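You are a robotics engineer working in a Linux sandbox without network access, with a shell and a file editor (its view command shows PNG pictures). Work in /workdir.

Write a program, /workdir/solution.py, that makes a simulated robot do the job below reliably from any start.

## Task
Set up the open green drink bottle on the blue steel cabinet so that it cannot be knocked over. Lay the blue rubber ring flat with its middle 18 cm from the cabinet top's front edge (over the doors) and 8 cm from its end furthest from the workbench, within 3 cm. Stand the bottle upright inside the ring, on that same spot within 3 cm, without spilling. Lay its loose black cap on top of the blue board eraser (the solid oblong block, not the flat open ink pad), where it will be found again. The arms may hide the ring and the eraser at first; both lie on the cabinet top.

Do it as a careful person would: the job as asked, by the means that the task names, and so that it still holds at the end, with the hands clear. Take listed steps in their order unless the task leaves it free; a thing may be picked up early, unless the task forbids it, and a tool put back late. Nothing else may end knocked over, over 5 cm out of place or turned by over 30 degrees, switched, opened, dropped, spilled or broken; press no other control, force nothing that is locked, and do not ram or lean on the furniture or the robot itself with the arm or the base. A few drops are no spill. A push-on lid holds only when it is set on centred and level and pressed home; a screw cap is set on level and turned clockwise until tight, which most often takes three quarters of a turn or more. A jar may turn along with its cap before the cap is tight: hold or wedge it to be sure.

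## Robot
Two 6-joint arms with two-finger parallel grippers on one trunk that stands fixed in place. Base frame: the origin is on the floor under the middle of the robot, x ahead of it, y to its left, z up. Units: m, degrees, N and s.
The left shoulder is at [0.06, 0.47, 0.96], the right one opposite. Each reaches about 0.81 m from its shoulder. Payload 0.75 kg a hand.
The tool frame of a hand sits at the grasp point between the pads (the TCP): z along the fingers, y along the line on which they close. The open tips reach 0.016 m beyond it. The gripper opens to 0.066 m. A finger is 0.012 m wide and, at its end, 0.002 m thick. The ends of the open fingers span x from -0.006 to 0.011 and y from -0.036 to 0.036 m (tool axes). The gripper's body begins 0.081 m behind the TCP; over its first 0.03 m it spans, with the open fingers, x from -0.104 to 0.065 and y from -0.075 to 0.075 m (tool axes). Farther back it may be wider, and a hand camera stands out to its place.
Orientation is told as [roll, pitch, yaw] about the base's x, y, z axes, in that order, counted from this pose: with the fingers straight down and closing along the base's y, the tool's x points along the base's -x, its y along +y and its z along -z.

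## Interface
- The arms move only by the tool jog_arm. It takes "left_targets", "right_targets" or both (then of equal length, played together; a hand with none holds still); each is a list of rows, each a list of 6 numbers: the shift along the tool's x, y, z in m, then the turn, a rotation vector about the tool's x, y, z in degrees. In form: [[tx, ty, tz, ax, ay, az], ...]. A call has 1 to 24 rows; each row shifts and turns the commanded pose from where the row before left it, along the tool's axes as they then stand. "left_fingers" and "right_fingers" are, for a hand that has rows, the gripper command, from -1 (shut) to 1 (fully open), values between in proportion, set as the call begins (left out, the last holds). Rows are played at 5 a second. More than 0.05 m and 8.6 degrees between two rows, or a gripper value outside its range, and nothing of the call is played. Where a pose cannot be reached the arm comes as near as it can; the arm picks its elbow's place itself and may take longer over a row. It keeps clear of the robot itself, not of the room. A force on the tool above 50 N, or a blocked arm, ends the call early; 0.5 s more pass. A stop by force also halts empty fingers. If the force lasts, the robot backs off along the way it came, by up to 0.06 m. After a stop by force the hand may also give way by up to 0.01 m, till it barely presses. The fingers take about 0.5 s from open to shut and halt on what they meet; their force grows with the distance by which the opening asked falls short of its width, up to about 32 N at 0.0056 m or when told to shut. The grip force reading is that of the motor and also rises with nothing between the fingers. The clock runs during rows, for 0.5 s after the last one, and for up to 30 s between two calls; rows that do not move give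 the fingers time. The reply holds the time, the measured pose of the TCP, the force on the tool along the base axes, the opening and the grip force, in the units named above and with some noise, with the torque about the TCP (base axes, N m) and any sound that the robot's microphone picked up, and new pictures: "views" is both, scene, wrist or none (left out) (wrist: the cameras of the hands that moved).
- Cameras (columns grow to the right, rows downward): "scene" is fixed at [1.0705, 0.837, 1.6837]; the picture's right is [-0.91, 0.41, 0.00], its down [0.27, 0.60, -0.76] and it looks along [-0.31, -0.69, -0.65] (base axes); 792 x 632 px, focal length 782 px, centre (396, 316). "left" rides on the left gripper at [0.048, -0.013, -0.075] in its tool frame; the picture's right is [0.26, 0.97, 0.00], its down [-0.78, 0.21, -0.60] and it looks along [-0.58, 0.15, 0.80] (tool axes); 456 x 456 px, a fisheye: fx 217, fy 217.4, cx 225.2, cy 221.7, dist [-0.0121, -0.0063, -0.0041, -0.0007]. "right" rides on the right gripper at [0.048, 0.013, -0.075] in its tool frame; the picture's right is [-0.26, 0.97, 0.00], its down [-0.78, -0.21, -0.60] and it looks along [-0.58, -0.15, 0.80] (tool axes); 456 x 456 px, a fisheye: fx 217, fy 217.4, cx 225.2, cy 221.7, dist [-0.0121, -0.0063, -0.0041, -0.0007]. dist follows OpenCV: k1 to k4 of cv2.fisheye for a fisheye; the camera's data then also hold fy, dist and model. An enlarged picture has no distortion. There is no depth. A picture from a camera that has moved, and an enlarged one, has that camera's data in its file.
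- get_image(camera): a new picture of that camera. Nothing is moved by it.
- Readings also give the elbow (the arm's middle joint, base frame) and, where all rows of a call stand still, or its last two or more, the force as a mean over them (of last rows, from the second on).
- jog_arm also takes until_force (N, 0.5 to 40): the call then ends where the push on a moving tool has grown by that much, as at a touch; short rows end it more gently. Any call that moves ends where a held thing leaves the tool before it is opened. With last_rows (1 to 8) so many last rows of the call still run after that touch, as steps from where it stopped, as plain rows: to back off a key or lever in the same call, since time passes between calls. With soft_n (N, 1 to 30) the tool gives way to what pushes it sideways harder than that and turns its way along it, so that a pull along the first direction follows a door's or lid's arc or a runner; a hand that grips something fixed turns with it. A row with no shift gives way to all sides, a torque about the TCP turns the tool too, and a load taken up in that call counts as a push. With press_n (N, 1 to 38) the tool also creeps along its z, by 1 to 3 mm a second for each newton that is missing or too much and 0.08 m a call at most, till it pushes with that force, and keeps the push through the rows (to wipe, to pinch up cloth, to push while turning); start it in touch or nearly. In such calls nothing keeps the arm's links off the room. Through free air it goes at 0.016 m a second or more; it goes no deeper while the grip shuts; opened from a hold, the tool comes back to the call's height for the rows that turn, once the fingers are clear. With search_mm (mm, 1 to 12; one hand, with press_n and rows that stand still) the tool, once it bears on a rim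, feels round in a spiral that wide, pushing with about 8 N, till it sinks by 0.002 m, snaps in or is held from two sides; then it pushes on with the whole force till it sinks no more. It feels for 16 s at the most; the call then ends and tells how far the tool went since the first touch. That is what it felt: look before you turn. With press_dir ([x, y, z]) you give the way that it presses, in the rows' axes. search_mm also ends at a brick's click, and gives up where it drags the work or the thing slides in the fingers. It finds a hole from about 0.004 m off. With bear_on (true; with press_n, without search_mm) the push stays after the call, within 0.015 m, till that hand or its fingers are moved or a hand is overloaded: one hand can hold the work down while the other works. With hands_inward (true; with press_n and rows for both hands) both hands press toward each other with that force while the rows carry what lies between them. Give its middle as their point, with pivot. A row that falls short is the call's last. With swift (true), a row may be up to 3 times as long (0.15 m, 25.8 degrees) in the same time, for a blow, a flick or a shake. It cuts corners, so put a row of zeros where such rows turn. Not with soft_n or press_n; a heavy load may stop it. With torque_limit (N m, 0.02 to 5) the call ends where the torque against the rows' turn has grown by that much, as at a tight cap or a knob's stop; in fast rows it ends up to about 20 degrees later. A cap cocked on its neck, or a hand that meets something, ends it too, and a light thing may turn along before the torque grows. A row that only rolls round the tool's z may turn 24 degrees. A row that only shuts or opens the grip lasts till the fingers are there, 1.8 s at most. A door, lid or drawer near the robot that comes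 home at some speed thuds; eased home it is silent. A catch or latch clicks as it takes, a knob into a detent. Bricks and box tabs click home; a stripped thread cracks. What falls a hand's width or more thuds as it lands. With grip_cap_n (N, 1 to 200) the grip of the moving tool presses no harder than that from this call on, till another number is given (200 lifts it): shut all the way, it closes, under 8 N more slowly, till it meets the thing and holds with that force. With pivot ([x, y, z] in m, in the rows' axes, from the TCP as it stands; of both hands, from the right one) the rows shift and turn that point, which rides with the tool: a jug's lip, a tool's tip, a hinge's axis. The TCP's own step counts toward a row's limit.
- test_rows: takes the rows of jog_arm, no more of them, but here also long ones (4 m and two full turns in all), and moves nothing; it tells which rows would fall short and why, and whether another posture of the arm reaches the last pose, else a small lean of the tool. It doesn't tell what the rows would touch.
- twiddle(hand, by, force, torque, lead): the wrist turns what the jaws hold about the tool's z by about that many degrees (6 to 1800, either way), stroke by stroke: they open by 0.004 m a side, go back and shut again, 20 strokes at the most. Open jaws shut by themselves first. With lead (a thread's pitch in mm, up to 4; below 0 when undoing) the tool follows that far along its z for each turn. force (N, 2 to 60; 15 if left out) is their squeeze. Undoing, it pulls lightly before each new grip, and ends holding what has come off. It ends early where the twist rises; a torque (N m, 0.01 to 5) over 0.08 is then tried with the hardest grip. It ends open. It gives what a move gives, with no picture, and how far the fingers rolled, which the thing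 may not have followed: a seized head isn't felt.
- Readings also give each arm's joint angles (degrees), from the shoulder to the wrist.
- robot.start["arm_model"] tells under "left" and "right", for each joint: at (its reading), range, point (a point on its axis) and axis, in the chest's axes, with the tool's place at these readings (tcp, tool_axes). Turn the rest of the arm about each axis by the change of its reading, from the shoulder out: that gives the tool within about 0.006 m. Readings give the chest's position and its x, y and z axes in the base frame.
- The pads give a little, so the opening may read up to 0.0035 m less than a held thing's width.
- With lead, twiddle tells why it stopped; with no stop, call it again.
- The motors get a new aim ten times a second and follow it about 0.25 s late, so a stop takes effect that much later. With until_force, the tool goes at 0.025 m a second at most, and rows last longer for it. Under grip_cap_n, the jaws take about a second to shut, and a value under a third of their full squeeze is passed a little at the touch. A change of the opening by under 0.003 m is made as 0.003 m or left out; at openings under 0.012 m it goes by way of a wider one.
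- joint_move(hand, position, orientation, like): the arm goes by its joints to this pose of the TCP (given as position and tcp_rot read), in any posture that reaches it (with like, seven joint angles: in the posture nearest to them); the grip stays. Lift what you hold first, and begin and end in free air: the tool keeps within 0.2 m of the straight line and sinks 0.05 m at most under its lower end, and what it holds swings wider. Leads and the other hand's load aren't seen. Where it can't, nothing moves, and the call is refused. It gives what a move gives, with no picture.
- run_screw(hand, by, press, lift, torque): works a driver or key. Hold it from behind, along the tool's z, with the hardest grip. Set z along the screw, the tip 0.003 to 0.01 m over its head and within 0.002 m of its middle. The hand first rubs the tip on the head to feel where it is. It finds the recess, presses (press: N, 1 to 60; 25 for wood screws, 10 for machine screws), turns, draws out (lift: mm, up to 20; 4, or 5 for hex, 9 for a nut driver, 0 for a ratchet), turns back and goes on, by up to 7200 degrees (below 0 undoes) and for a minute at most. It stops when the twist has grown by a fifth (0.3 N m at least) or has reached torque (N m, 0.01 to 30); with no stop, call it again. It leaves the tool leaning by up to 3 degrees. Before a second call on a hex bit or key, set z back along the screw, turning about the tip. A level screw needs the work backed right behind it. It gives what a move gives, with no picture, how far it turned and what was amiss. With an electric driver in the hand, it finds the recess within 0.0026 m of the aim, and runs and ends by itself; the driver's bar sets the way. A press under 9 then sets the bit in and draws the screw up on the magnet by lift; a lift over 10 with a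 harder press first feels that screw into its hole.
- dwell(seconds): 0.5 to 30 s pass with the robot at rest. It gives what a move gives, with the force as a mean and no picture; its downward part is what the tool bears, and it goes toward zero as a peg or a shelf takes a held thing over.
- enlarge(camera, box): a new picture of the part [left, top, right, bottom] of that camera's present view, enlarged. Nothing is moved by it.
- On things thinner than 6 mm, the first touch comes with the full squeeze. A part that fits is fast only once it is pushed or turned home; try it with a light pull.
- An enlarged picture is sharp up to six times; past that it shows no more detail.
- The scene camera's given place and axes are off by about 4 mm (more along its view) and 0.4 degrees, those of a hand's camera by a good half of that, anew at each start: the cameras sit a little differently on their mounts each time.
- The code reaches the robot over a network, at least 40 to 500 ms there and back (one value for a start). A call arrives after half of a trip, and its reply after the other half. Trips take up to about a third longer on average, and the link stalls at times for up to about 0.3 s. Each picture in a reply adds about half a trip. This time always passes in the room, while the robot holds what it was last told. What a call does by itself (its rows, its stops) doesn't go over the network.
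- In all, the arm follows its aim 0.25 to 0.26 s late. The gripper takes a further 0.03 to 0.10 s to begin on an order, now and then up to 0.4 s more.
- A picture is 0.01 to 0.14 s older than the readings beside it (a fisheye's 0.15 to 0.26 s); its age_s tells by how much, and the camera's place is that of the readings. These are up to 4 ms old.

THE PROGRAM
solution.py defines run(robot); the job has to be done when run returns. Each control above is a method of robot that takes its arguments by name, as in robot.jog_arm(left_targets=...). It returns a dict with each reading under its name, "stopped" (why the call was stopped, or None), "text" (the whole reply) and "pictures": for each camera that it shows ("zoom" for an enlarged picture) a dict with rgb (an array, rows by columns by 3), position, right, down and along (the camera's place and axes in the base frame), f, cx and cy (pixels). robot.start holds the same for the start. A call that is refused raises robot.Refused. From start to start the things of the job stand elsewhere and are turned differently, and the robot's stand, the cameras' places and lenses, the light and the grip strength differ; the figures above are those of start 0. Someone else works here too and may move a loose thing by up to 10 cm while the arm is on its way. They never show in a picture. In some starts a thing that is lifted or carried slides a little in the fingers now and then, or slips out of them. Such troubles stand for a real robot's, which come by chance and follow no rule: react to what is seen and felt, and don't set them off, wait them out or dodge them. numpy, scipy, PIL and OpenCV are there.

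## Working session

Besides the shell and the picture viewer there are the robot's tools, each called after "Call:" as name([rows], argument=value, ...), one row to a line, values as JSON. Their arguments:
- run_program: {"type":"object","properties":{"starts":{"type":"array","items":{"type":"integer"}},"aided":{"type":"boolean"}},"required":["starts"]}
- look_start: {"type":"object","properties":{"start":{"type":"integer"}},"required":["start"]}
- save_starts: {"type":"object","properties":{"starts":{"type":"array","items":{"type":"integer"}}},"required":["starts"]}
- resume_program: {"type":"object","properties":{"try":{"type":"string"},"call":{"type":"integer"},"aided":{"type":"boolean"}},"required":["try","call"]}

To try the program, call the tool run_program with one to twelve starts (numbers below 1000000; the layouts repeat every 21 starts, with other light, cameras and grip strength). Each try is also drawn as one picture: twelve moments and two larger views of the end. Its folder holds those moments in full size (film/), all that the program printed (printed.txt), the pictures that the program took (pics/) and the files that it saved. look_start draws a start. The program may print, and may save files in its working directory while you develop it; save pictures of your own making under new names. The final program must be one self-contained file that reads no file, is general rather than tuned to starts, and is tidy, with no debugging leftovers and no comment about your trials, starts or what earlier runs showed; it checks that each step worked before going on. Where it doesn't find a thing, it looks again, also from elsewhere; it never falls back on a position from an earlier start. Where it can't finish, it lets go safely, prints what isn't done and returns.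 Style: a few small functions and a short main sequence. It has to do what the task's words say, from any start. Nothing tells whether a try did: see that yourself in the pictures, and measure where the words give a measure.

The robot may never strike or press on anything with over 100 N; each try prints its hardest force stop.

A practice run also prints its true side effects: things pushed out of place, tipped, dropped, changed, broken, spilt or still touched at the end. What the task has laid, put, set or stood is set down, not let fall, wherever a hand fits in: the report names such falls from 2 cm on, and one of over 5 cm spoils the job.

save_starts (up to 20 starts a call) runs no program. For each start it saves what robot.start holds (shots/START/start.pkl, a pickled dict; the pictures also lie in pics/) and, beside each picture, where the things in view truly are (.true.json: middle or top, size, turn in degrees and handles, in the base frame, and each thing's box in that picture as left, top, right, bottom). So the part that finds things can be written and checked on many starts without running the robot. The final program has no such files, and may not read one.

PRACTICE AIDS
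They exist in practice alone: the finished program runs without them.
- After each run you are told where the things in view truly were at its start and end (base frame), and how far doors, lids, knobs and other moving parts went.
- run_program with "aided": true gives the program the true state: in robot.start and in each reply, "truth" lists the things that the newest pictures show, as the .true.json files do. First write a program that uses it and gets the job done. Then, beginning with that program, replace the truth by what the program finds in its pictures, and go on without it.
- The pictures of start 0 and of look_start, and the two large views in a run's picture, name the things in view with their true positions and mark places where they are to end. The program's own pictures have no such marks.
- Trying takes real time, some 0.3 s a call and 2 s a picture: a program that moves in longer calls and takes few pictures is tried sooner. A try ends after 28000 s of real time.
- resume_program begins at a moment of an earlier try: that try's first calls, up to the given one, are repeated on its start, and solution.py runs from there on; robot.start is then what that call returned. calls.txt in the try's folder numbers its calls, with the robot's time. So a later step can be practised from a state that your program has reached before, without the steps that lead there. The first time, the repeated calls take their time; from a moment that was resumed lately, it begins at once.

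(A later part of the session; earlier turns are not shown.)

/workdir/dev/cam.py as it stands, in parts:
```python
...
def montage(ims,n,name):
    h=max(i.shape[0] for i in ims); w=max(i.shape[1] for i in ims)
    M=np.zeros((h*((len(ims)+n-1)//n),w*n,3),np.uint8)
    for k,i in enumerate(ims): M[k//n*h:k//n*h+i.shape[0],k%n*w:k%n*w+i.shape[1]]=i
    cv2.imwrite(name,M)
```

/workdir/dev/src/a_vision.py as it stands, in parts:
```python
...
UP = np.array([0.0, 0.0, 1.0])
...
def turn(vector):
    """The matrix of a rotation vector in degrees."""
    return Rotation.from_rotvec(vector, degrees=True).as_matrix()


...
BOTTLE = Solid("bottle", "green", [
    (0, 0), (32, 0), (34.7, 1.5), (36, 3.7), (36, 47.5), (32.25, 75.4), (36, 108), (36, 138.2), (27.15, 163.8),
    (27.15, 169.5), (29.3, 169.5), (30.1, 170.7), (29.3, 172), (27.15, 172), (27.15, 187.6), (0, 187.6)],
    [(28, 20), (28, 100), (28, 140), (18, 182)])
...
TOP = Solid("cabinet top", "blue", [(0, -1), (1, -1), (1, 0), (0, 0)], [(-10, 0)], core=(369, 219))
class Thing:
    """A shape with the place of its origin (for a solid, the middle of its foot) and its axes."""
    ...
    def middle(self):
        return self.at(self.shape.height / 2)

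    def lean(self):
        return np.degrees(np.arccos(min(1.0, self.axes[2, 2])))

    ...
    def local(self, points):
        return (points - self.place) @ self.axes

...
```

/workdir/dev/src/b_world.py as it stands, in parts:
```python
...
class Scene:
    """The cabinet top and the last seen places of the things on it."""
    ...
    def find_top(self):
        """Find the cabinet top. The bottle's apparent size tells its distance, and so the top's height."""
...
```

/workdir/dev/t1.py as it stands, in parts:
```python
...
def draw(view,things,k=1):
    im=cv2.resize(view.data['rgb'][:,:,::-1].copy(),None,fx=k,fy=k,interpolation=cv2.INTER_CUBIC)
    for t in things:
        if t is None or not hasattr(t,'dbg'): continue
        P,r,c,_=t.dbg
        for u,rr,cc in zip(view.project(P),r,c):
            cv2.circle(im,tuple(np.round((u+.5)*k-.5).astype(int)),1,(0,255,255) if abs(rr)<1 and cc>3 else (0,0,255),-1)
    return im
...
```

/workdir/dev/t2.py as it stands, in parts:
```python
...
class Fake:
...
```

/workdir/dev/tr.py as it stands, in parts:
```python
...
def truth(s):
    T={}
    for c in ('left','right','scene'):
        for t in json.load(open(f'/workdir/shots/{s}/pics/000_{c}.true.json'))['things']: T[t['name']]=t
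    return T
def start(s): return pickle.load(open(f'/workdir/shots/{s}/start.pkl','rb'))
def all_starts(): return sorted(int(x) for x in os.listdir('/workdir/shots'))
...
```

```bash
cd /workdir/dev && ls -la . src && cat src/a_vision.py
```

```text
.:
total 458880
drwxr-xr-x 3 agent agent      4096 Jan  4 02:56 .
drwxr-xr-x 7 agent agent      4096 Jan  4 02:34 ..
-rw-r--r-- 1 agent agent   2204668 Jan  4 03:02 a.png
-rw-r--r-- 1 agent agent       320 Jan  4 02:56 build.py
-rw-r--r-- 1 agent agent      2239 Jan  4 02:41 cal.py
-rw-r--r-- 1 agent agent      2866 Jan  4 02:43 calf.py
-rw-r--r-- 1 agent agent       821 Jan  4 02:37 cam.py
-rw-r--r-- 1 agent agent       250 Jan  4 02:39 data.py
-rw-r--r-- 1 agent agent 457500675 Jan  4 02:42 fits.pkl
-rw-r--r-- 1 agent agent   3043729 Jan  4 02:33 m0.png
-rw-r--r-- 1 agent agent   2974935 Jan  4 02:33 m12.png
-rw-r--r-- 1 agent agent    995767 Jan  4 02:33 m18.png
-rw-r--r-- 1 agent agent   3076912 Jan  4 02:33 m6.png
-rw-r--r-- 1 agent agent     22185 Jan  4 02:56 sol.py
drwxr-xr-x 2 agent agent      4096 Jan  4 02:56 src
-rw-r--r-- 1 agent agent      1835 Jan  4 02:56 t1.py
-rw-r--r-- 1 agent agent      1918 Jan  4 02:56 t2.py
-rw-r--r-- 1 agent agent       539 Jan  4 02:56 t3.py
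-rw-r--r-- 1 agent agent       644 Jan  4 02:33 tr.py

src:
total 40
drwxr-xr-x 2 agent agent  4096 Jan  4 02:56 .
drwxr-xr-x 3 agent agent  4096 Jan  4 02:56 ..
-rw-r--r-- 1 agent agent 16427 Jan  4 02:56 a_vision.py
-rw-r--r-- 1 agent agent  5441 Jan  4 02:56 b_world.py
-rw-r--r-- 1 agent agent   317 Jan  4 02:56 z_dev.py
"""Lay the ring on its spot on the cabinet, stand the bottle in it and lay the cap on the eraser.

Things are found by matching their known outlines to picture edges, and all places are kept in the scene
camera's frame. The arms' readings are only rough, so a hand locates itself with its own camera before a grip.
"""
import cv2
import numpy as np
from scipy.spatial.transform import Rotation

UP = np.array([0.0, 0.0, 1.0])


class Trouble(Exception):
    """A step did not work out."""


# ---------------------------------------------------------------- geometry

def unit(v):
    return v / (np.linalg.norm(v, axis=-1, keepdims=True) + 1e-12)


def level(v):
    return v * [1, 1, 0]


def turn(vector):
    """The matrix of a rotation vector in degrees."""
    return Rotation.from_rotvec(vector, degrees=True).as_matrix()


def turn_vector(matrix):
    return Rotation.from_matrix(matrix).as_rotvec(degrees=True)


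def grid(step, *half_ranges):
    """The points of a centred grid, as rows."""
    ticks = [np.arange(-round(half / step), round(half / step) + 1) * step for half in half_ranges]
    return np.stack(np.meshgrid(*ticks, indexing="ij"), -1).reshape(-1, len(ticks))


def subdivide(points, step):
    parts = [np.linspace(a, b, int(np.linalg.norm((b - a)[:2]) / step) + 1, endpoint=False)
             for a, b in zip(points[:-1], points[1:])]
    return np.vstack(parts + [points[-1:]])


def sweep(path, profile):
    """Points of an (outward, height) profile at each (x, y, outward x, outward y) station of a path."""
    plan = path[:, None, :2] + path[:, None, 2:] * profile[:, :1]
    return np.dstack([plan, np.broadcast_to(profile[:, 1], plan.shape[:2])])


def spread_evenly(lengths, count):
    """Indices of `count` pieces that lie evenly along a line made of pieces of these lengths."""
    return np.searchsorted(np.cumsum(lengths), (np.arange(count) + 0.5) / count * lengths.sum())


class Solid:
    """A profile of (outward, height) points in mm, swept round a point or a rectangular core.

    The `probes` are swept likewise and give the points that must show the solid's colour.
    """

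    def __init__(self, name, colour, profile, probes, core=(0, 0)):
        self.name, self.colour = name, colour
        self.profile, self.core = np.array(profile) / 1000, np.array(core) / 1000
        self.height = self.profile[:, 1].max()
        self.radius = self.profile[:, 0].max() + np.linalg.norm(self.core)
        angles = np.radians(np.arange(2.5, 365, 5))
        outward = np.c_[np.cos(angles), np.sin(angles)]
        path = subdivide(np.c_[np.sign(outward) * self.core, outward], max(0.004, self.radius / 40))[:-1]
        self.mesh = sweep(path, subdivide(self.profile, 0.004))
        along = np.roll(self.mesh, -1, 0) - self.mesh
        self.normals = unit(np.cross(along[:, :-1] + along[:, 1:], np.diff(self.mesh, axis=1)))
        stations = spread_evenly(np.linalg.norm(along[:, 1], axis=1), 48 // len(probes))
        self.probes = sweep(path[stations], np.array(probes) / 1000).reshape(-1, 3)

    def distance(self, points):
        """The signed distance of points from the surface."""
        outward = np.linalg.norm(np.maximum(np.abs(points[..., :2]) - self.core, 0), axis=-1)
        q = np.stack([outward + 1e-6, points[..., 2]], -1)[..., None, :] - self.profile[:-1]
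        side = np.diff(self.profile, axis=0)
        share = np.clip((q * side).sum(-1) / (side * side).sum(-1), 0, 1)
        gap = np.linalg.norm(q - share[..., None] * side, axis=-1).min(-1)
        spanned = (q[..., 1] > 0) != (q[..., 1] > side[:, 1])
        crossed = spanned & ((q[..., 1] * side[:, 0] - q[..., 0] * side[:, 1]) * side[:, 1] > 0)
        return np.where(crossed.sum(-1) % 2, -gap, gap)

    def outline(self, eye):
        """The silhouette and crease pieces seen from an eye: middles, spans, and which lie in the foot's shadow."""
        mesh, normals = self.mesh, self.normals
        front = ((eye - mesh[:, :-1]) * normals).sum(-1) > 0
        sharp = (normals[:, :-1] * normals[:, 1:]).sum(-1) < 0.3
        i, j = np.nonzero((front[:, :-1] != front[:, 1:]) | (front[:, 1:] & sharp))
        k, m = np.nonzero(front != np.roll(front, 1, 0))
        first = np.vstack([mesh[i, j + 1], mesh[k, m]])
        second = np.vstack([mesh[(i + 1) % len(mesh), j + 1], mesh[k, m + 1]])
        middles, spans = (first + second) / 2, second - first
        rays = middles + np.geomspace(0.004, 0.12, 14)[:, None, None] * unit(eye - middles)
        seen = (self.distance(rays).min(0) > -0.0003) & (np.linalg.norm(spans, axis=1) > 0.0012)
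        return middles[seen], spans[seen], middles[seen, 2] < min(0.009, self.height - 0.005)


class Fingers:
    """The edges of the open fingers that a hand's camera sees, in the tool frame."""
    colour, height = "black", 0.0
    probes = np.array([[0.003, y, z] for y in (-0.036, 0.036) for z in (0.01, 0.005, 0.0, -0.005)])
    EDGES = np.array([[(-1.4, 33, 16), (-24.9, 39.6, -50)], [(-1.4, 33, 16), (8.1, 33, 16)],
                      [(-2.3, 36.1, -15), (-16.6, 40.1, -55)], [(5.1, 36.1, -15), (11.1, 39.1, -45)],
                      [(-6.2, 40.2, -55.9), (16.8, 40.2, -55.9)], [(8.1, 36.4, 16), (18.8, 57.3, -35)]]) / 1000

    def outline(self, eye):
        edges = np.vstack([self.EDGES, self.EDGES * [1, -1, 1]])
        ends = np.linspace(edges[:, 0], edges[:, 1], 12)
        middles, spans = ((ends[1:] + ends[:-1]) / 2).reshape(-1, 3), np.diff(ends, axis=0).reshape(-1, 3)
        return middles, spans, np.zeros(len(middles), bool)


class Group:
    """Several things taken as one rigid shape, with its origin at the first."""

    def __init__(self, things):
        self.things = [thing.moved(-things[0].place) for thing in things]
        self.colour, self.height = things[0].shape.colour, things[0].shape.height
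        self.probes = self.things[0].placed(things[0].shape.probes)

    def outline(self, eye):
        parts = []
        for thing in self.things:
            pieces = thing.outline(eye)
            seen = ~hidden(pieces[0], eye, [t for t in self.things if t is not thing and t.shape is not TOP])
            parts.append([piece[seen] for piece in pieces])
        return [np.concatenate(column) for column in zip(*parts)]


TUBE = np.radians(np.arange(0, 361, 15))
RING = Solid("ring", "blue", np.c_[52 + 10.8 * np.sin(TUBE), 10.7 - 10.7 * np.cos(TUBE)], [(52, 18)])
BOTTLE = Solid("bottle", "green", [
    (0, 0), (32, 0), (34.7, 1.5), (36, 3.7), (36, 47.5), (32.25, 75.4), (36, 108), (36, 138.2), (27.15, 163.8),
    (27.15, 169.5), (29.3, 169.5), (30.1, 170.7), (29.3, 172), (27.15, 172), (27.15, 187.6), (0, 187.6)],
    [(28, 20), (28, 100), (28, 140), (18, 182)])
CAP = Solid("cap", "black", [(0, 0), (29.8, 0), (29.6, 15.3), (0, 15.3)], [(26, 8), (12, 8)])
ERASER = Solid("eraser", "blue", [
    (0, 0), (3.8, 0), (2, 8), (4.3, 9.5), (5, 12), (5, 26), (4.3, 28.3), (2.5, 29.7), (0, 30)],
    [(0, 30), (5, 30)], core=(21, 56))
TOP = Solid("cabinet top", "blue", [(0, -1), (1, -1), (1, 0), (0, 0)], [(-10, 0)], core=(369, 219))


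class Thing:
    """A shape with the place of its origin (for a solid, the middle of its foot) and its axes."""

    def __init__(self, shape, place, axes=np.eye(3)):
        self.shape, self.place, self.axes = shape, np.array(place, float), axes
        self.support = 0.0

    def at(self, height):
        return self.place + self.axes[:, 2] * height

    def middle(self):
        return self.at(self.shape.height / 2)

    def lean(self):
        return np.degrees(np.arccos(min(1.0, self.axes[2, 2])))

    def moved(self, shift, rotation=(0, 0, 0)):
        return Thing(self.shape, self.place + shift, turn(rotation) @ self.axes)

    def local(self, points):
        return (points - self.place) @ self.axes

    def placed(self, points):
        return points @ self.axes.T + self.place

    def carried(self, before, after):
        """Where this thing gets to if it moves rigidly with another that goes from `before` to `after`."""
        return Thing(self.shape, after.placed(before.local(self.place)), after.axes @ before.axes.T @ self.axes)

    def distance(self, points):
        return self.shape.distance(self.local(points))

    def outline(self, eye):
        middles, spans, shadowed = self.shape.outline(self.local(eye))
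        return self.placed(middles), spans @ self.axes.T, shadowed


def hidden(points, eye, things):
    """Which points the things hide from an eye."""
    covered, rays = np.zeros(len(points), bool), unit(eye - points)
    for thing in things:
        nearest = ((thing.middle() - points) * rays).sum(1)
        ways = nearest + np.linspace(-1, 1, 15)[:, None] * np.hypot(thing.shape.radius, thing.shape.height / 2)
        covered |= thing.distance(points + np.maximum(ways, 0.003)[..., None] * rays).min(0) < 0.002
    return covered


# ---------------------------------------------------------------- matching shapes to pictures

class View:
    """A picture with its camera; `valid` marks the pixels that may be used."""

    def __init__(self, picture):
        self.data = picture
        self.eye = np.array(picture["position"], float)
        self.axes = np.array([picture["right"], picture["down"], picture["along"]], float).T
        self.rgb = cv2.GaussianBlur(picture["rgb"].astype(np.float32), (0, 0), 0.8)
        self.valid = np.ones(self.rgb.shape[:2], np.float32)

    def project(self, points):
        data, q = self.data, (points - self.eye) @ self.axes
        if data.get("model") == "fisheye":
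            off = np.hypot(q[..., 0], q[..., 1]) + 1e-9
            angle = np.arctan2(off, q[..., 2])
            scale = angle * np.polyval([*data["dist"][::-1], 1], np.minimum(angle, 1.4) ** 2) / off
        else:
            scale = 1 / np.maximum(q[..., 2], 0.01)
        focal = np.array([data["f"], data.get("fy", data["f"])])
        return q[..., :2] * scale[..., None] * focal + [data["cx"] - 0.5, data["cy"] - 0.5]

    def pixel_size(self, point):
        return np.linalg.norm(point - self.eye) / self.data["f"]

    def blank(self, corners):
        """Leave out the pixels that a convex body with these corners covers."""
        hull = cv2.convexHull(np.clip(self.project(corners), -20000, 20000).astype(np.int32))
        cv2.polylines(cv2.fillConvexPoly(self.valid, hull, 0), [hull], True, 0, 7)

    def outline(self, thing, hiders):
        """A thing's usable outline pieces: middles, picture normals, picture lengths, and which are shadowed."""
        points, spans, shadowed = thing.outline(self.eye)
        seen = (sample(self.valid, self.project(points)[None])[0] > 0.99) & ~hidden(points, self.eye, hiders)
        step = (self.project(points + spans / 2) - self.project(points - spans / 2))[seen]
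        return points[seen], unit(step[:, ::-1] * [1, -1]), np.linalg.norm(step, axis=1), shadowed[seen]

    def mask(self, colour):
        red, green, blue = np.moveaxis(self.rgb + 4, 2, 0)
        masks = {"green": (green > 1.25 * red) & (green > 1.08 * blue),
                 "blue": (blue > 1.35 * red) & (blue > 1.1 * green)}
        masks["black"] = ~masks["green"] & ((blue < 1.35 * red) | (blue < 40)) & (green < 125)
        return masks[colour] * self.valid

    def edge_field(self):
        """The direction of the edge at each pixel as a doubled angle, with a length of up to one."""
        logs = np.log(self.rgb + 20)
        logs = 2 * logs - logs.mean(2, keepdims=True)
        gx, gy = cv2.Sobel(logs, -1, 1, 0) / 8, cv2.Sobel(logs, -1, 0, 1) / 8
        xx, xy, yy = (gx * gx).sum(2), (gx * gy).sum(2), (gy * gy).sum(2)
        grain = 5 * np.median((xx + yy)[self.valid > 0]) + 1e-4
        return np.dstack([xx - yy, 2 * xy]) * (self.valid / (xx + yy + grain))[..., None]


def sample(image, pixels):
    """Interpolated image values at a table of pixel positions; zero outside the image."""
    pixels = np.clip(pixels, -9, 9999).astype(np.float32)
    return np.concatenate([cv2.remap(image, pixels[i:i + 30000], None, cv2.INTER_LINEAR)
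                           for i in range(0, len(pixels), 30000)])


def search(view, guesses, step, shifts=np.zeros(3), rotations=np.zeros(3), hiders=()):
    """The best match of edges and colour among the guesses, each tried with rows of shifts or small rotations."""
    shifts, rotations = np.broadcast_arrays(shifts, rotations)
    mask = view.mask(guesses[0].shape.colour)
    field = view.edge_field() * cv2.dilate(mask, np.ones((5, 5)))[..., None]
    field = cv2.GaussianBlur(field, (0, 0), max(0.7, 0.45 * step / view.pixel_size(guesses[0].middle())))
    maps = np.dstack([field, mask, view.valid])
    best, best_score = guesses[0], 0.0
    for guess in guesses:
        points, normals, lengths, _ = view.outline(guess, hiders)
        if len(points) < 20:
            continue
        picks = spread_evenly(lengths, 80)
        points, (nx, ny) = np.vstack([points[picks], guess.placed(guess.shape.probes)]), normals[picks].T
        pixels = view.project((points - guess.place) @ turn(-rotations) + guess.place + shifts[:, None])
        edges, probes = np.split(sample(maps, pixels), [80], axis=1)
        scores = (edges[..., 0] * (nx * nx - ny * ny) + edges[..., 1] * 2 * nx * ny).sum(1)
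        scores /= 20 + 0.75 * edges[..., 3].sum(1)
        scores *= 0.1 + 0.9 * (probes[..., 2].sum(1) / (probes[..., 3].sum(1) + 1)) ** 2
        if scores.max() > best_score:
            best, best_score = guess.moved(shifts[scores.argmax()], rotations[scores.argmax()]), scores.max()
    best.score = best_score  #DEV
    return best


def edge_offsets(view, pixels, normals, reach, shadowed):
    """For outline pixels, the way along the normal to the clearest edge nearby, and that edge's contrast."""
    steps = np.arange(-reach - 2, reach + 2.1, 0.5)
    line = pixels[:, None] + steps[:, None] * normals[:, None]
    sideways = (normals[:, ::-1] * [1, -1])[:, None]
    colours = sum(sample(view.rgb, line + k * sideways) for k in range(-2, 3)) / 5
    change = colours[:, 2:] - colours[:, :-2]
    in_brightness = (change * unit(colours[:, 1:-1] + 8)).sum(-1) ** 2
    in_hue = np.maximum((change * change).sum(-1) - in_brightness, 0)
    slope = np.sqrt(6 * in_hue + in_brightness * ~shadowed[:, None]) * 100 / (colours.mean((1, 2))[:, None] + 30)
    steps, before, here, after = steps[2:-2], slope[:, :-2], slope[:, 1:-1], slope[:, 2:]
    merit = np.sqrt(here) * (here >= before) * (here >= after) * np.exp(-(steps / reach) ** 2)
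    pick = np.arange(len(pixels)), merit.argmax(1)
    fine = (after - before)[pick] / (np.abs(2 * here - before - after)[pick] + 1e-6) / 4
    return steps[pick[1]] + np.clip(fine, -0.25, 0.25), here[pick] * (merit[pick] > 0)


def fit(view, guess, slack, reach, hiders=()):
    """Pull a thing's outline onto edges within reach. slack: the doubt in its x, y, z (m) and turns (degrees).

    The result's `support` is the share of its outline that came to lie on edges.
    """
    slack, state, thing = np.array(slack, float), np.zeros(6), guess
    pixel = view.pixel_size(guess.middle())
    for reach_px in np.geomspace(max(reach / pixel, 3), max(0.0008 / pixel, 2), 8):
        points, normals, lengths, shadowed = view.outline(thing, hiders)
        if len(points) < 20:
            return guess.moved(0)
        pixels = view.project(points)
        offsets, contrast = edge_offsets(view, pixels, normals, reach_px, shadowed)
        motions = [*np.eye(3), *(np.radians(np.cross(axis, points - thing.place)) for axis in np.eye(3))]
        effect = np.stack([((view.project(points + 1e-5 * m) - pixels) * normals).sum(1) * 1e5
                           for m in motions], 1) * slack
        trust, step = lengths / lengths.mean() * np.clip(contrast / 6, 0, 1) ** 2, np.zeros(6)
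        for spread in np.geomspace(reach_px, reach_px / 4, 5):
            weighted = effect.T * (0.2 * trust / (1 + ((offsets - effect @ step) / spread) ** 2) ** 2)
            step = np.linalg.solve(weighted @ effect + np.eye(6), weighted @ offsets - state)
        state += step
        thing = guess.moved((state * slack)[:3], (state * slack)[3:])
    on_edge = (np.abs(offsets - effect @ step) < reach_px / 2.5) & (contrast > 3)
    thing.support = float(np.average(on_edge, weights=lengths * np.where(shadowed, 0.3, 1)))
    thing.dbg = points, offsets - effect @ step, contrast, normals  #DEV
    thing.score = getattr(guess, 'score', 0)  #DEV
    return thing
```

```bash
cd /workdir/dev && cat src/b_world.py src/z_dev.py build.py tr.py data.py t1.py t2.py cam.py; ls /workdir /workdir/runs
```

```text
# ---------------------------------------------------------------- the cabinet and what is on it

CABINET_HEIGHT = 0.9
# In the cabinet top's frame: x toward the workbench, y toward the doors, z up.
RING_SPOT = np.array([-0.37 + 0.08, 0.22 - 0.18, 0.0])
CABINET_BLOCK = np.array([(-0.37, -0.22, -0.9), (0.37, 0.22, 0.0)])
WALL_BLOCK = np.array([(-3.0, -1.0, -0.9), (3.0, -0.225, 2.0)])
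FIRST_AID_BLOCK = np.array([(-0.185, -0.23, 0.345), (0.19, -0.062, 0.8)])
SEEN = 0.5  # the share of an outline that must lie on edges for a thing to count as seen


def block_distance(block, points):
    beyond = np.abs(points - block.mean(0)) - (block[1] - block[0]) / 2
    return np.linalg.norm(np.maximum(beyond, 0), axis=-1) + np.minimum(beyond.max(-1), 0)


class Scene:
    """The cabinet top and the last seen places of the things on it."""

    def __init__(self, robot):
        self.robot, self.top, self.things = robot, None, {}
        self.camera = View(robot.start["pictures"]["scene"])

    def view(self, thing=None):
        """A new scene picture, enlarged round a thing if one is given."""
        if thing is None:
            view = View(self.robot.get_image(camera="scene")["pictures"]["scene"])
        else:
            size = np.array(self.camera.valid.shape[::-1])
            half = max(0.085, thing.shape.height / 2 + 0.025) / self.camera.pixel_size(thing.middle())
            middle = np.clip(self.camera.project(thing.middle()), half, size - half)
            box = np.r_[middle - half, middle + half].astype(int).tolist()
            view = View(self.robot.enlarge(camera="scene", box=box)["pictures"]["zoom"])
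        if self.top is not None:
            view.blank(self.top.placed(np.stack(np.meshgrid(*FIRST_AID_BLOCK.T), -1).reshape(-1, 3)))
        return view

    def others(self, shape):
        return [thing for thing in self.things.values() if thing.shape is not shape]

    def find_top(self):
        """Find the cabinet top. The bottle's apparent size tells its distance, and so the top's height."""
        view = self.view()
        bottle = search(view, [Thing(BOTTLE, [0.5, 0, CABINET_HEIGHT])], 0.005, grid(0.005, 0.35, 0.5, 0))
        bottle = self.measure(bottle, [0.03, 0.03, 0.03, 0.5, 0.5, 0])
        spots = grid(0.02, 0.6, 0.7, 0) + [0.7, 0, bottle.place[2]]
        blue = spots[sample(view.mask("blue"), view.project(spots)[None])[0] > 0.5]
        if bottle.support < SEEN or not len(blue):
            raise Trouble("the bottle on the cabinet is not to be seen")
        guesses = [Thing(TOP, np.median(blue, 0), turn(UP * yaw)) for yaw in range(0, 180, 3)]
        top = search(view, guesses, 0.016, grid(0.016, 0.26, 0.26, 0))
        top = search(view, [top.moved(0, UP * yaw) for yaw in grid(0.5, 4)], 0.004, grid(0.004, 0.08, 0.08, 0))
        top = fit(view, top, [0.01, 0.01, 0.002, 0.4, 0.4, 1], 0.008, [bottle])
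        if top.support < 0.35:
            raise Trouble("the cabinet top is not to be seen")
        # The back stands against the wall, so the doors are on the robot's side.
        self.top = top.moved(0, top.axes[:, 2] * (180 if top.local(np.zeros(3))[1] < 0 else 0))
        self.top.place += unit(top.place - view.eye) * self.top.local(bottle.place)[2] / unit(top.place - view.eye)[2]
        self.things[BOTTLE] = bottle
        self.top.support, self.top.dbg = top.support, top.dbg  #DEV

    def measure(self, guess, slack, spread=0.012):
        """Fit a thing in an enlarged picture, near where it is thought to be."""
        view, hiders = self.view(guess), self.others(guess.shape)
        plane = view.axes if slack[2] > 0.003 else self.top.axes
        near = search(view, [guess], 0.0015, grid(0.0015, spread, spread, 0) @ plane.T, hiders=hiders)
        return fit(view, near, slack, 0.004, hiders)

    def sweep_top(self, view, shape):
        """The best match for a shape that lies anywhere on the top."""
        middle = np.array([-0.18, 0.0, 0.0])
        guesses = [Thing(shape, self.top.placed(middle), self.top.axes @ turn(UP * yaw))
                   for yaw in (np.arange(0, 180, 7.5) if shape is ERASER else [0])]
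        return search(view, guesses, 0.005, (grid(0.005, 0.36, 0.21, 0) - middle) @ self.top.axes.T)

    def find(self, shape):
        """Look for a resting thing where it was last, then all over the top. None if it is not seen."""
        slack = [0.01, 0.01, 0.0005, 0.2, 0.2, 3 if shape is ERASER else 0]
        thing = self.measure(self.things[shape], slack) if shape in self.things else None
        if thing is None or thing.support < SEEN:
            thing = self.measure(self.sweep_top(self.view(), shape), slack)
        log('find', thing)  #DEV
        if thing.support < SEEN:
            return None
        self.things[shape] = thing
        return thing

    def clearance(self, points, radii, skip=()):
        """For poses x spheres: the least gap to each obstacle as a share of the gap that is wished for there."""
        local = self.top.local(points)
        gaps = [(block_distance(WALL_BLOCK, local), 0.03), (block_distance(FIRST_AID_BLOCK, local), 0.04)]
        if TOP not in skip:
            gaps.append((block_distance(CABINET_BLOCK, local), 0.012))
        gaps += [(thing.distance(points), 0.04 if shape is BOTTLE else 0.015)
                 for shape, thing in self.things.items() if shape not in skip]
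        return np.stack([(gap - radii).min(-1) / wish for gap, wish in gaps], -1)
np.set_printoptions(precision=1, suppress=True, linewidth=200)  #DEV
def log(tag, t=None, *more):  #DEV
    if isinstance(t, Thing): print(tag, getattr(t.shape, 'name', ''), t.place * 1e3, 'lean %.1f sup %.2f sc %.2f' % (t.lean(), t.support, getattr(t, 'score', 0)), *more)  #DEV
    else: print(tag, t, *more)  #DEV
import glob,sys
s=''.join(open(f).read() for f in sorted(glob.glob('/workdir/dev/src/?_*.py')))
open('/workdir/dev/sol.py','w').write(s)
if 'final' in sys.argv: s=''.join(l for l in s.splitlines(True) if '#DEV' not in l)
open('/workdir/solution.py','w').write(s)
compile(s,'s','exec');print(len(s.splitlines()),'lines')
import json,sys,pickle,numpy as np,os
def truth(s):
    T={}
    for c in ('left','right','scene'):
        for t in json.load(open(f'/workdir/shots/{s}/pics/000_{c}.true.json'))['things']: T[t['name']]=t
    return T
def start(s): return pickle.load(open(f'/workdir/shots/{s}/start.pkl','rb'))
def all_starts(): return sorted(int(x) for x in os.listdir('/workdir/shots'))
if __name__=='__main__':
  for s in all_starts():
    T=truth(s); d=start(s)
    print(s,d['left_position'],d['right_position'],d['left_tcp_rot'])
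    for n,t in T.items(): print('    ',n,t.get('centre',t.get('top')),t['size'],t['yaw'],t.get('tilt'),t.get('foot_top_z'))
import pickle,glob,re
def load(run='004'):
    D={}
    for f in glob.glob(f'/workdir/runs/{run}_start*/out.pkl'):
        D[int(re.search(r'start(\d+)',f).group(1))]={e['tag']:e for e in pickle.load(open(f,'rb'))}
    return dict(sorted(D.items()))
import sys,time; sys.path.insert(0,'src')
from sol import *
from data import *
from cam import montage
np.set_printoptions(precision=1,suppress=True,linewidth=200)
def draw(view,things,k=1):
    im=cv2.resize(view.data['rgb'][:,:,::-1].copy(),None,fx=k,fy=k,interpolation=cv2.INTER_CUBIC)
    for t in things:
        if t is None or not hasattr(t,'dbg'): continue
        P,r,c,_=t.dbg
        for u,rr,cc in zip(view.project(P),r,c):
            cv2.circle(im,tuple(np.round((u+.5)*k-.5).astype(int)),1,(0,255,255) if abs(rr)<1 and cc>3 else (0,0,255),-1)
    return im
if __name__=='__main__':
  D=load();ims=[];OUT={}
  for s,d in D.items():
    T=d['scene']['truth']
    v=View(d['z drink bottle']['pic']);im=v.rgb
    c0=np.array(T['drink bottle']['centre'])-[0,0,.094]
    g=((im[...,1]-np.maximum(im[...,0],im[...,2]))/(im[...,1]+10)>0.15)
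    ys,xs=np.nonzero(ndimage.binary_opening(g,iterations=2))
    du=np.array([xs.mean(),ys.mean()])-v.project(c0+[0,0,.09])
    c=c0+v.axes[:,:2]@du*v.pixel_size(c0)
    t0=time.time()
    b=fit(v,Thing(BOTTLE,c),[.02,.02,.02,.5,.5,0],.006)
    b5=fit(v,b,[.02,.02,.02,5,5,0],.002)
    off=b.place-c0
    print(s,'%.2fs'%(time.time()-t0),off*1e3,'sup %.2f'%b.support,np.degrees(b.axes[:2,2]),'| 5dof',(b5.place-b.place)*1e3,np.degrees(b5.axes[:2,2]),end=' ')
    row=[draw(v,[b])];OUT[s]={'bottle':(v,b)}
    for n,S in (('ball ring',RING),('lid',CAP),('board eraser',ERASER)):
        v=View(d['z '+n]['pic']);c=np.array(T[n]['centre']);c[2]=c0[2]
        t=fit(v,Thing(S,c+off,turn([0,0,T[n]['yaw']])),[.02,.02,.02,0,0,5*(S is ERASER)],.004)
        print('|',S.name,(t.place-c-off)*1e3,'%.2f'%t.support,end=' ');row.append(draw(v,[t]));OUT[s][S.name]=(v,t)
    print()
    if s in(0,7):ims+=[r[:,130:660] for r in row]
  montage(ims,4,'a.png'); pickle.dump(OUT,open('fits.pkl','wb'))
from t1 import *
import tr,sol
from multiprocessing import Pool
cv2.setNumThreads(1); sol.log=lambda *a:None
class Fake:
    def __init__(s,d):s.start=d
    def get_image(s,camera):return s.start
    def enlarge(s,camera,box):
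        p=dict(s.start['pictures']['scene']);k=632/(box[3]-box[1]);c=np.array([box[0]+box[2],box[1]+box[3]])/2
        o=np.array([396,316])-k*c
        p['rgb']=cv2.warpAffine(p['rgb'],np.array([[k,0,o[0]+k/2-.5],[0,k,o[1]+k/2-.5]]),(792,632),flags=cv2.INTER_CUBIC)
        p['f']*=k;p['cx']=p['cx']*k+o[0];p['cy']=p['cy']*k+o[1]
        return {'pictures':{'zoom':p}}
def one(s):
    d=tr.start(s);T=tr.truth(s);t0=time.time();sc=Scene(Fake(d));sol.SEEN=0.0
    try:sc.find_top()
    except Trouble as e:return s,'%d %s'%(s,e),True,draw(sc.camera,[]),[1]*9
    top=sc.top;tt=T['steel cabinet top'];tt=Thing(TOP,tt['top'],turn(UP*(tt['yaw']+180)))
    off=sc.things[BOTTLE].middle()-T['drink bottle']['centre'];e=top.placed(RING_SPOT)-off-tt.placed(RING_SPOT)
    o='%d spot %s %.2f lean %.1f bottle %.2f'%(s,e*1e3,top.support,top.lean(),sc.things[BOTTLE].support)
    bad=np.linalg.norm(e)>.009;S_=[np.linalg.norm(e)*10,top.support,top.lean()/100];res=[top];v=sc.view()
    for n,S in (('ball ring',RING),('lid',CAP),('board eraser',ERASER)):
        t=sc.sweep_top(v,S)
        e=(t.place-off-T[n]['centre'])[:2]*1e3;bad|=np.linalg.norm(e)>12
        w=sc.view();w.blank(t.placed(S.mesh.reshape(-1,3)));t2=sc.sweep_top(w,S);S_+=[t.score,t2.score]
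        o+=' | %s %s %.2f %.2f'%(S.name,e,t.score,t2.score)
    return s,o+' %.1fs'%(time.time()-t0),bad,draw(v,res),S_
if __name__=='__main__':
    R=Pool(2).map(one,tr.all_starts())
    for r in R[:1]+[r for r in R if r[2]]:print(r[1])
    print(np.sort([r[4] for r in R if not r[2]],0)[[0,1,2,5,35,-3,-2,-1]]*100)
    B=[cv2.resize(r[3],None,fx=.7,fy=.7,interpolation=cv2.INTER_AREA) for r in R if r[2]][:6]
    if B:montage(B,3,'a.png')
import numpy as np,cv2
def project(pic,P):
    M=np.array([pic['right'],pic['down'],pic['along']])
    q=(np.asarray(P)-pic['position'])@M.T
    if pic.get('model')=='fisheye':
        r=np.hypot(q[...,0],q[...,1])+1e-12; t=np.arctan2(r,q[...,2]); k=pic['dist']
        s=t*(1+k[0]*t**2+k[1]*t**4+k[2]*t**6+k[3]*t**8)/r
    else: s=1/q[...,2]
    return np.stack([pic['cx']+pic['f']*s*q[...,0],pic['cy']+pic.get('fy',pic['f'])*s*q[...,1]],-1)-0.5
def circ(c,r,n=60):
    a=np.linspace(0,2*np.pi,n,endpoint=False); return np.array(c)+r*np.c_[np.cos(a),np.sin(a),0*a]
def montage(ims,n,name):
    h=max(i.shape[0] for i in ims); w=max(i.shape[1] for i in ims)
    M=np.zeros((h*((len(ims)+n-1)//n),w*n,3),np.uint8)
    for k,i in enumerate(ims): M[k//n*h:k//n*h+i.shape[0],k%n*w:k%n*w+i.shape[1]]=i
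    cv2.imwrite(name,M)
/workdir:
dev
pics
runs
shots
solution.py
start0

/workdir/runs:
002_start0
003_start0
004_start0
004_start1
004_start10
004_start12
004_start13
004_start15
004_start16
004_start3
004_start4
004_start5
004_start7
004_start8
```

View /workdir/start0/pics/000_scene.png

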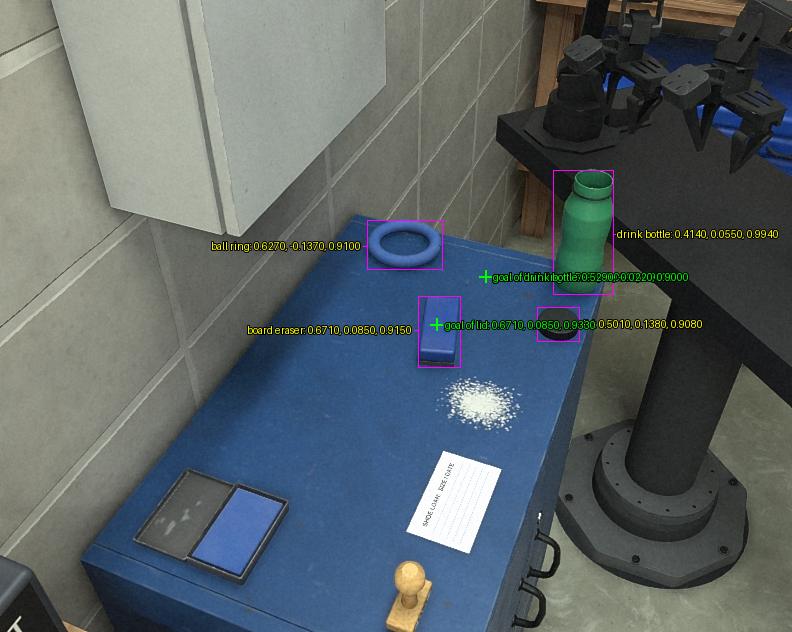

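```bash
cd /workdir/dev && rm -f fits.pkl m*.png && cat t3.py && cat > t4.py <<'EOF'
from t2 import *
def one(s):
    d=tr.start(s);T=tr.truth(s);t0=time.time();sc=Scene(Fake(d));sol.SEEN=0.0
    try:sc.find_top()
    except Trouble as e:return s,'%d %s'%(s,e),True,draw(sc.camera,[]),[1]*5
    top=sc.top;tt=T['steel cabinet top'];tt=Thing(TOP,tt['top'],turn(UP*(tt['yaw']+180)))
    b=sc.things[BOTTLE]
    e=top.local(b.middle())-tt.local(np.array(T['drink bottle']['centre']))
    o='%d err %s %.2f lean %.1f bottle %.2f'%(s,e*1e3,top.support,top.lean(),b.support)
    return s,o+' %.1fs'%(time.time()-t0),np.linalg.norm(e)>.008,draw(sc.camera,[top]),[*e*1e3,top.support,top.lean()]
if __name__=='__main__':
    S=[int(a) for a in sys.argv[1:]] or tr.all_starts()
    R=Pool(2).map(one,S)
    for r in R:
        if r[2] or len(S)<25:print(r[1])
    A=np.array([r[4] for r in R]);print('mean',A.mean(0),'sd',A.std(0),'min sup',A[:,3].min())
    B=[r[3] for r in R if r[2]][:4]
    if B:montage(B,2,'a.png')
EOF
time python3 t4.py 0 1 2 3 4 5 6 7 8 9 10 11
```

```text
from t1 import *
F=pickle.load(open('fits.pkl','rb')) if 0 else None
D=load();ims=[]
for s in (3,7,10,13):
    d=D[s];T=d['scene']['truth']['board eraser'];v=View(d['z board eraser']['pic'])
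    t=search(v,[Thing(ERASER,np.array(T['centre'])-[0,0,.015],turn(UP*T['yaw']))],.0015,grid(.0015,.03,.03,.02))
    t=fit(v,t,[.01,.01,.01,0,0,2],.002);print(t.support,t.score)
    u=v.project(t.middle()).astype(int);im=cv2.copyMakeBorder(draw(v,[t]),300,300,300,300,0)
    ims.append(im[u[1]+70:u[1]+530,u[0]+50:u[0]+550])
montage(ims,4,'a.png')
0 err [-10.3  -7.6  -0.2] 0.71 lean 0.6 bottle 0.56 1.9s
1 err [-5.7 -4.9 -0.2] 0.75 lean 0.6 bottle 0.41 1.7s
2 err [-7.5 -5.2 -0.2] 0.67 lean 0.9 bottle 0.47 1.9s
3 err [-7.9 -7.5 -0.2] 0.71 lean 0.1 bottle 0.36 1.6s
4 err [-16.6  -7.3  -0.2] 0.78 lean 0.4 bottle 0.50 1.8s
5 err [-2.4 13.8 -0.2] 0.45 lean 0.6 bottle 0.46 1.8s
6 err [-10.   -5.4  -0.2] 0.64 lean 0.0 bottle 0.49 1.8s
7 err [-0.5 -4.7 -0.2] 0.80 lean 0.2 bottle 0.44 1.8s
8 err [-11.6  -2.7   0.8] 0.66 lean 0.0 bottle 0.34 1.7s
9 err [-7.  -4.4 -0.2] 0.71 lean 0.1 bottle 0.41 1.7s
10 err [-5.2 -7.5 -0.2] 0.76 lean 0.1 bottle 0.46 1.8s
11 err [-5.2 -4.5 -0.2] 0.67 lean 0.3 bottle 0.40 1.7s
mean [-7.5 -4.  -0.1  0.7  0.3] sd [4.1 5.6 0.3 0.1 0.3] min sup 0.44915735873516593
real	0m11.197s
user	0m19.590s
sys	0m1.852s
```

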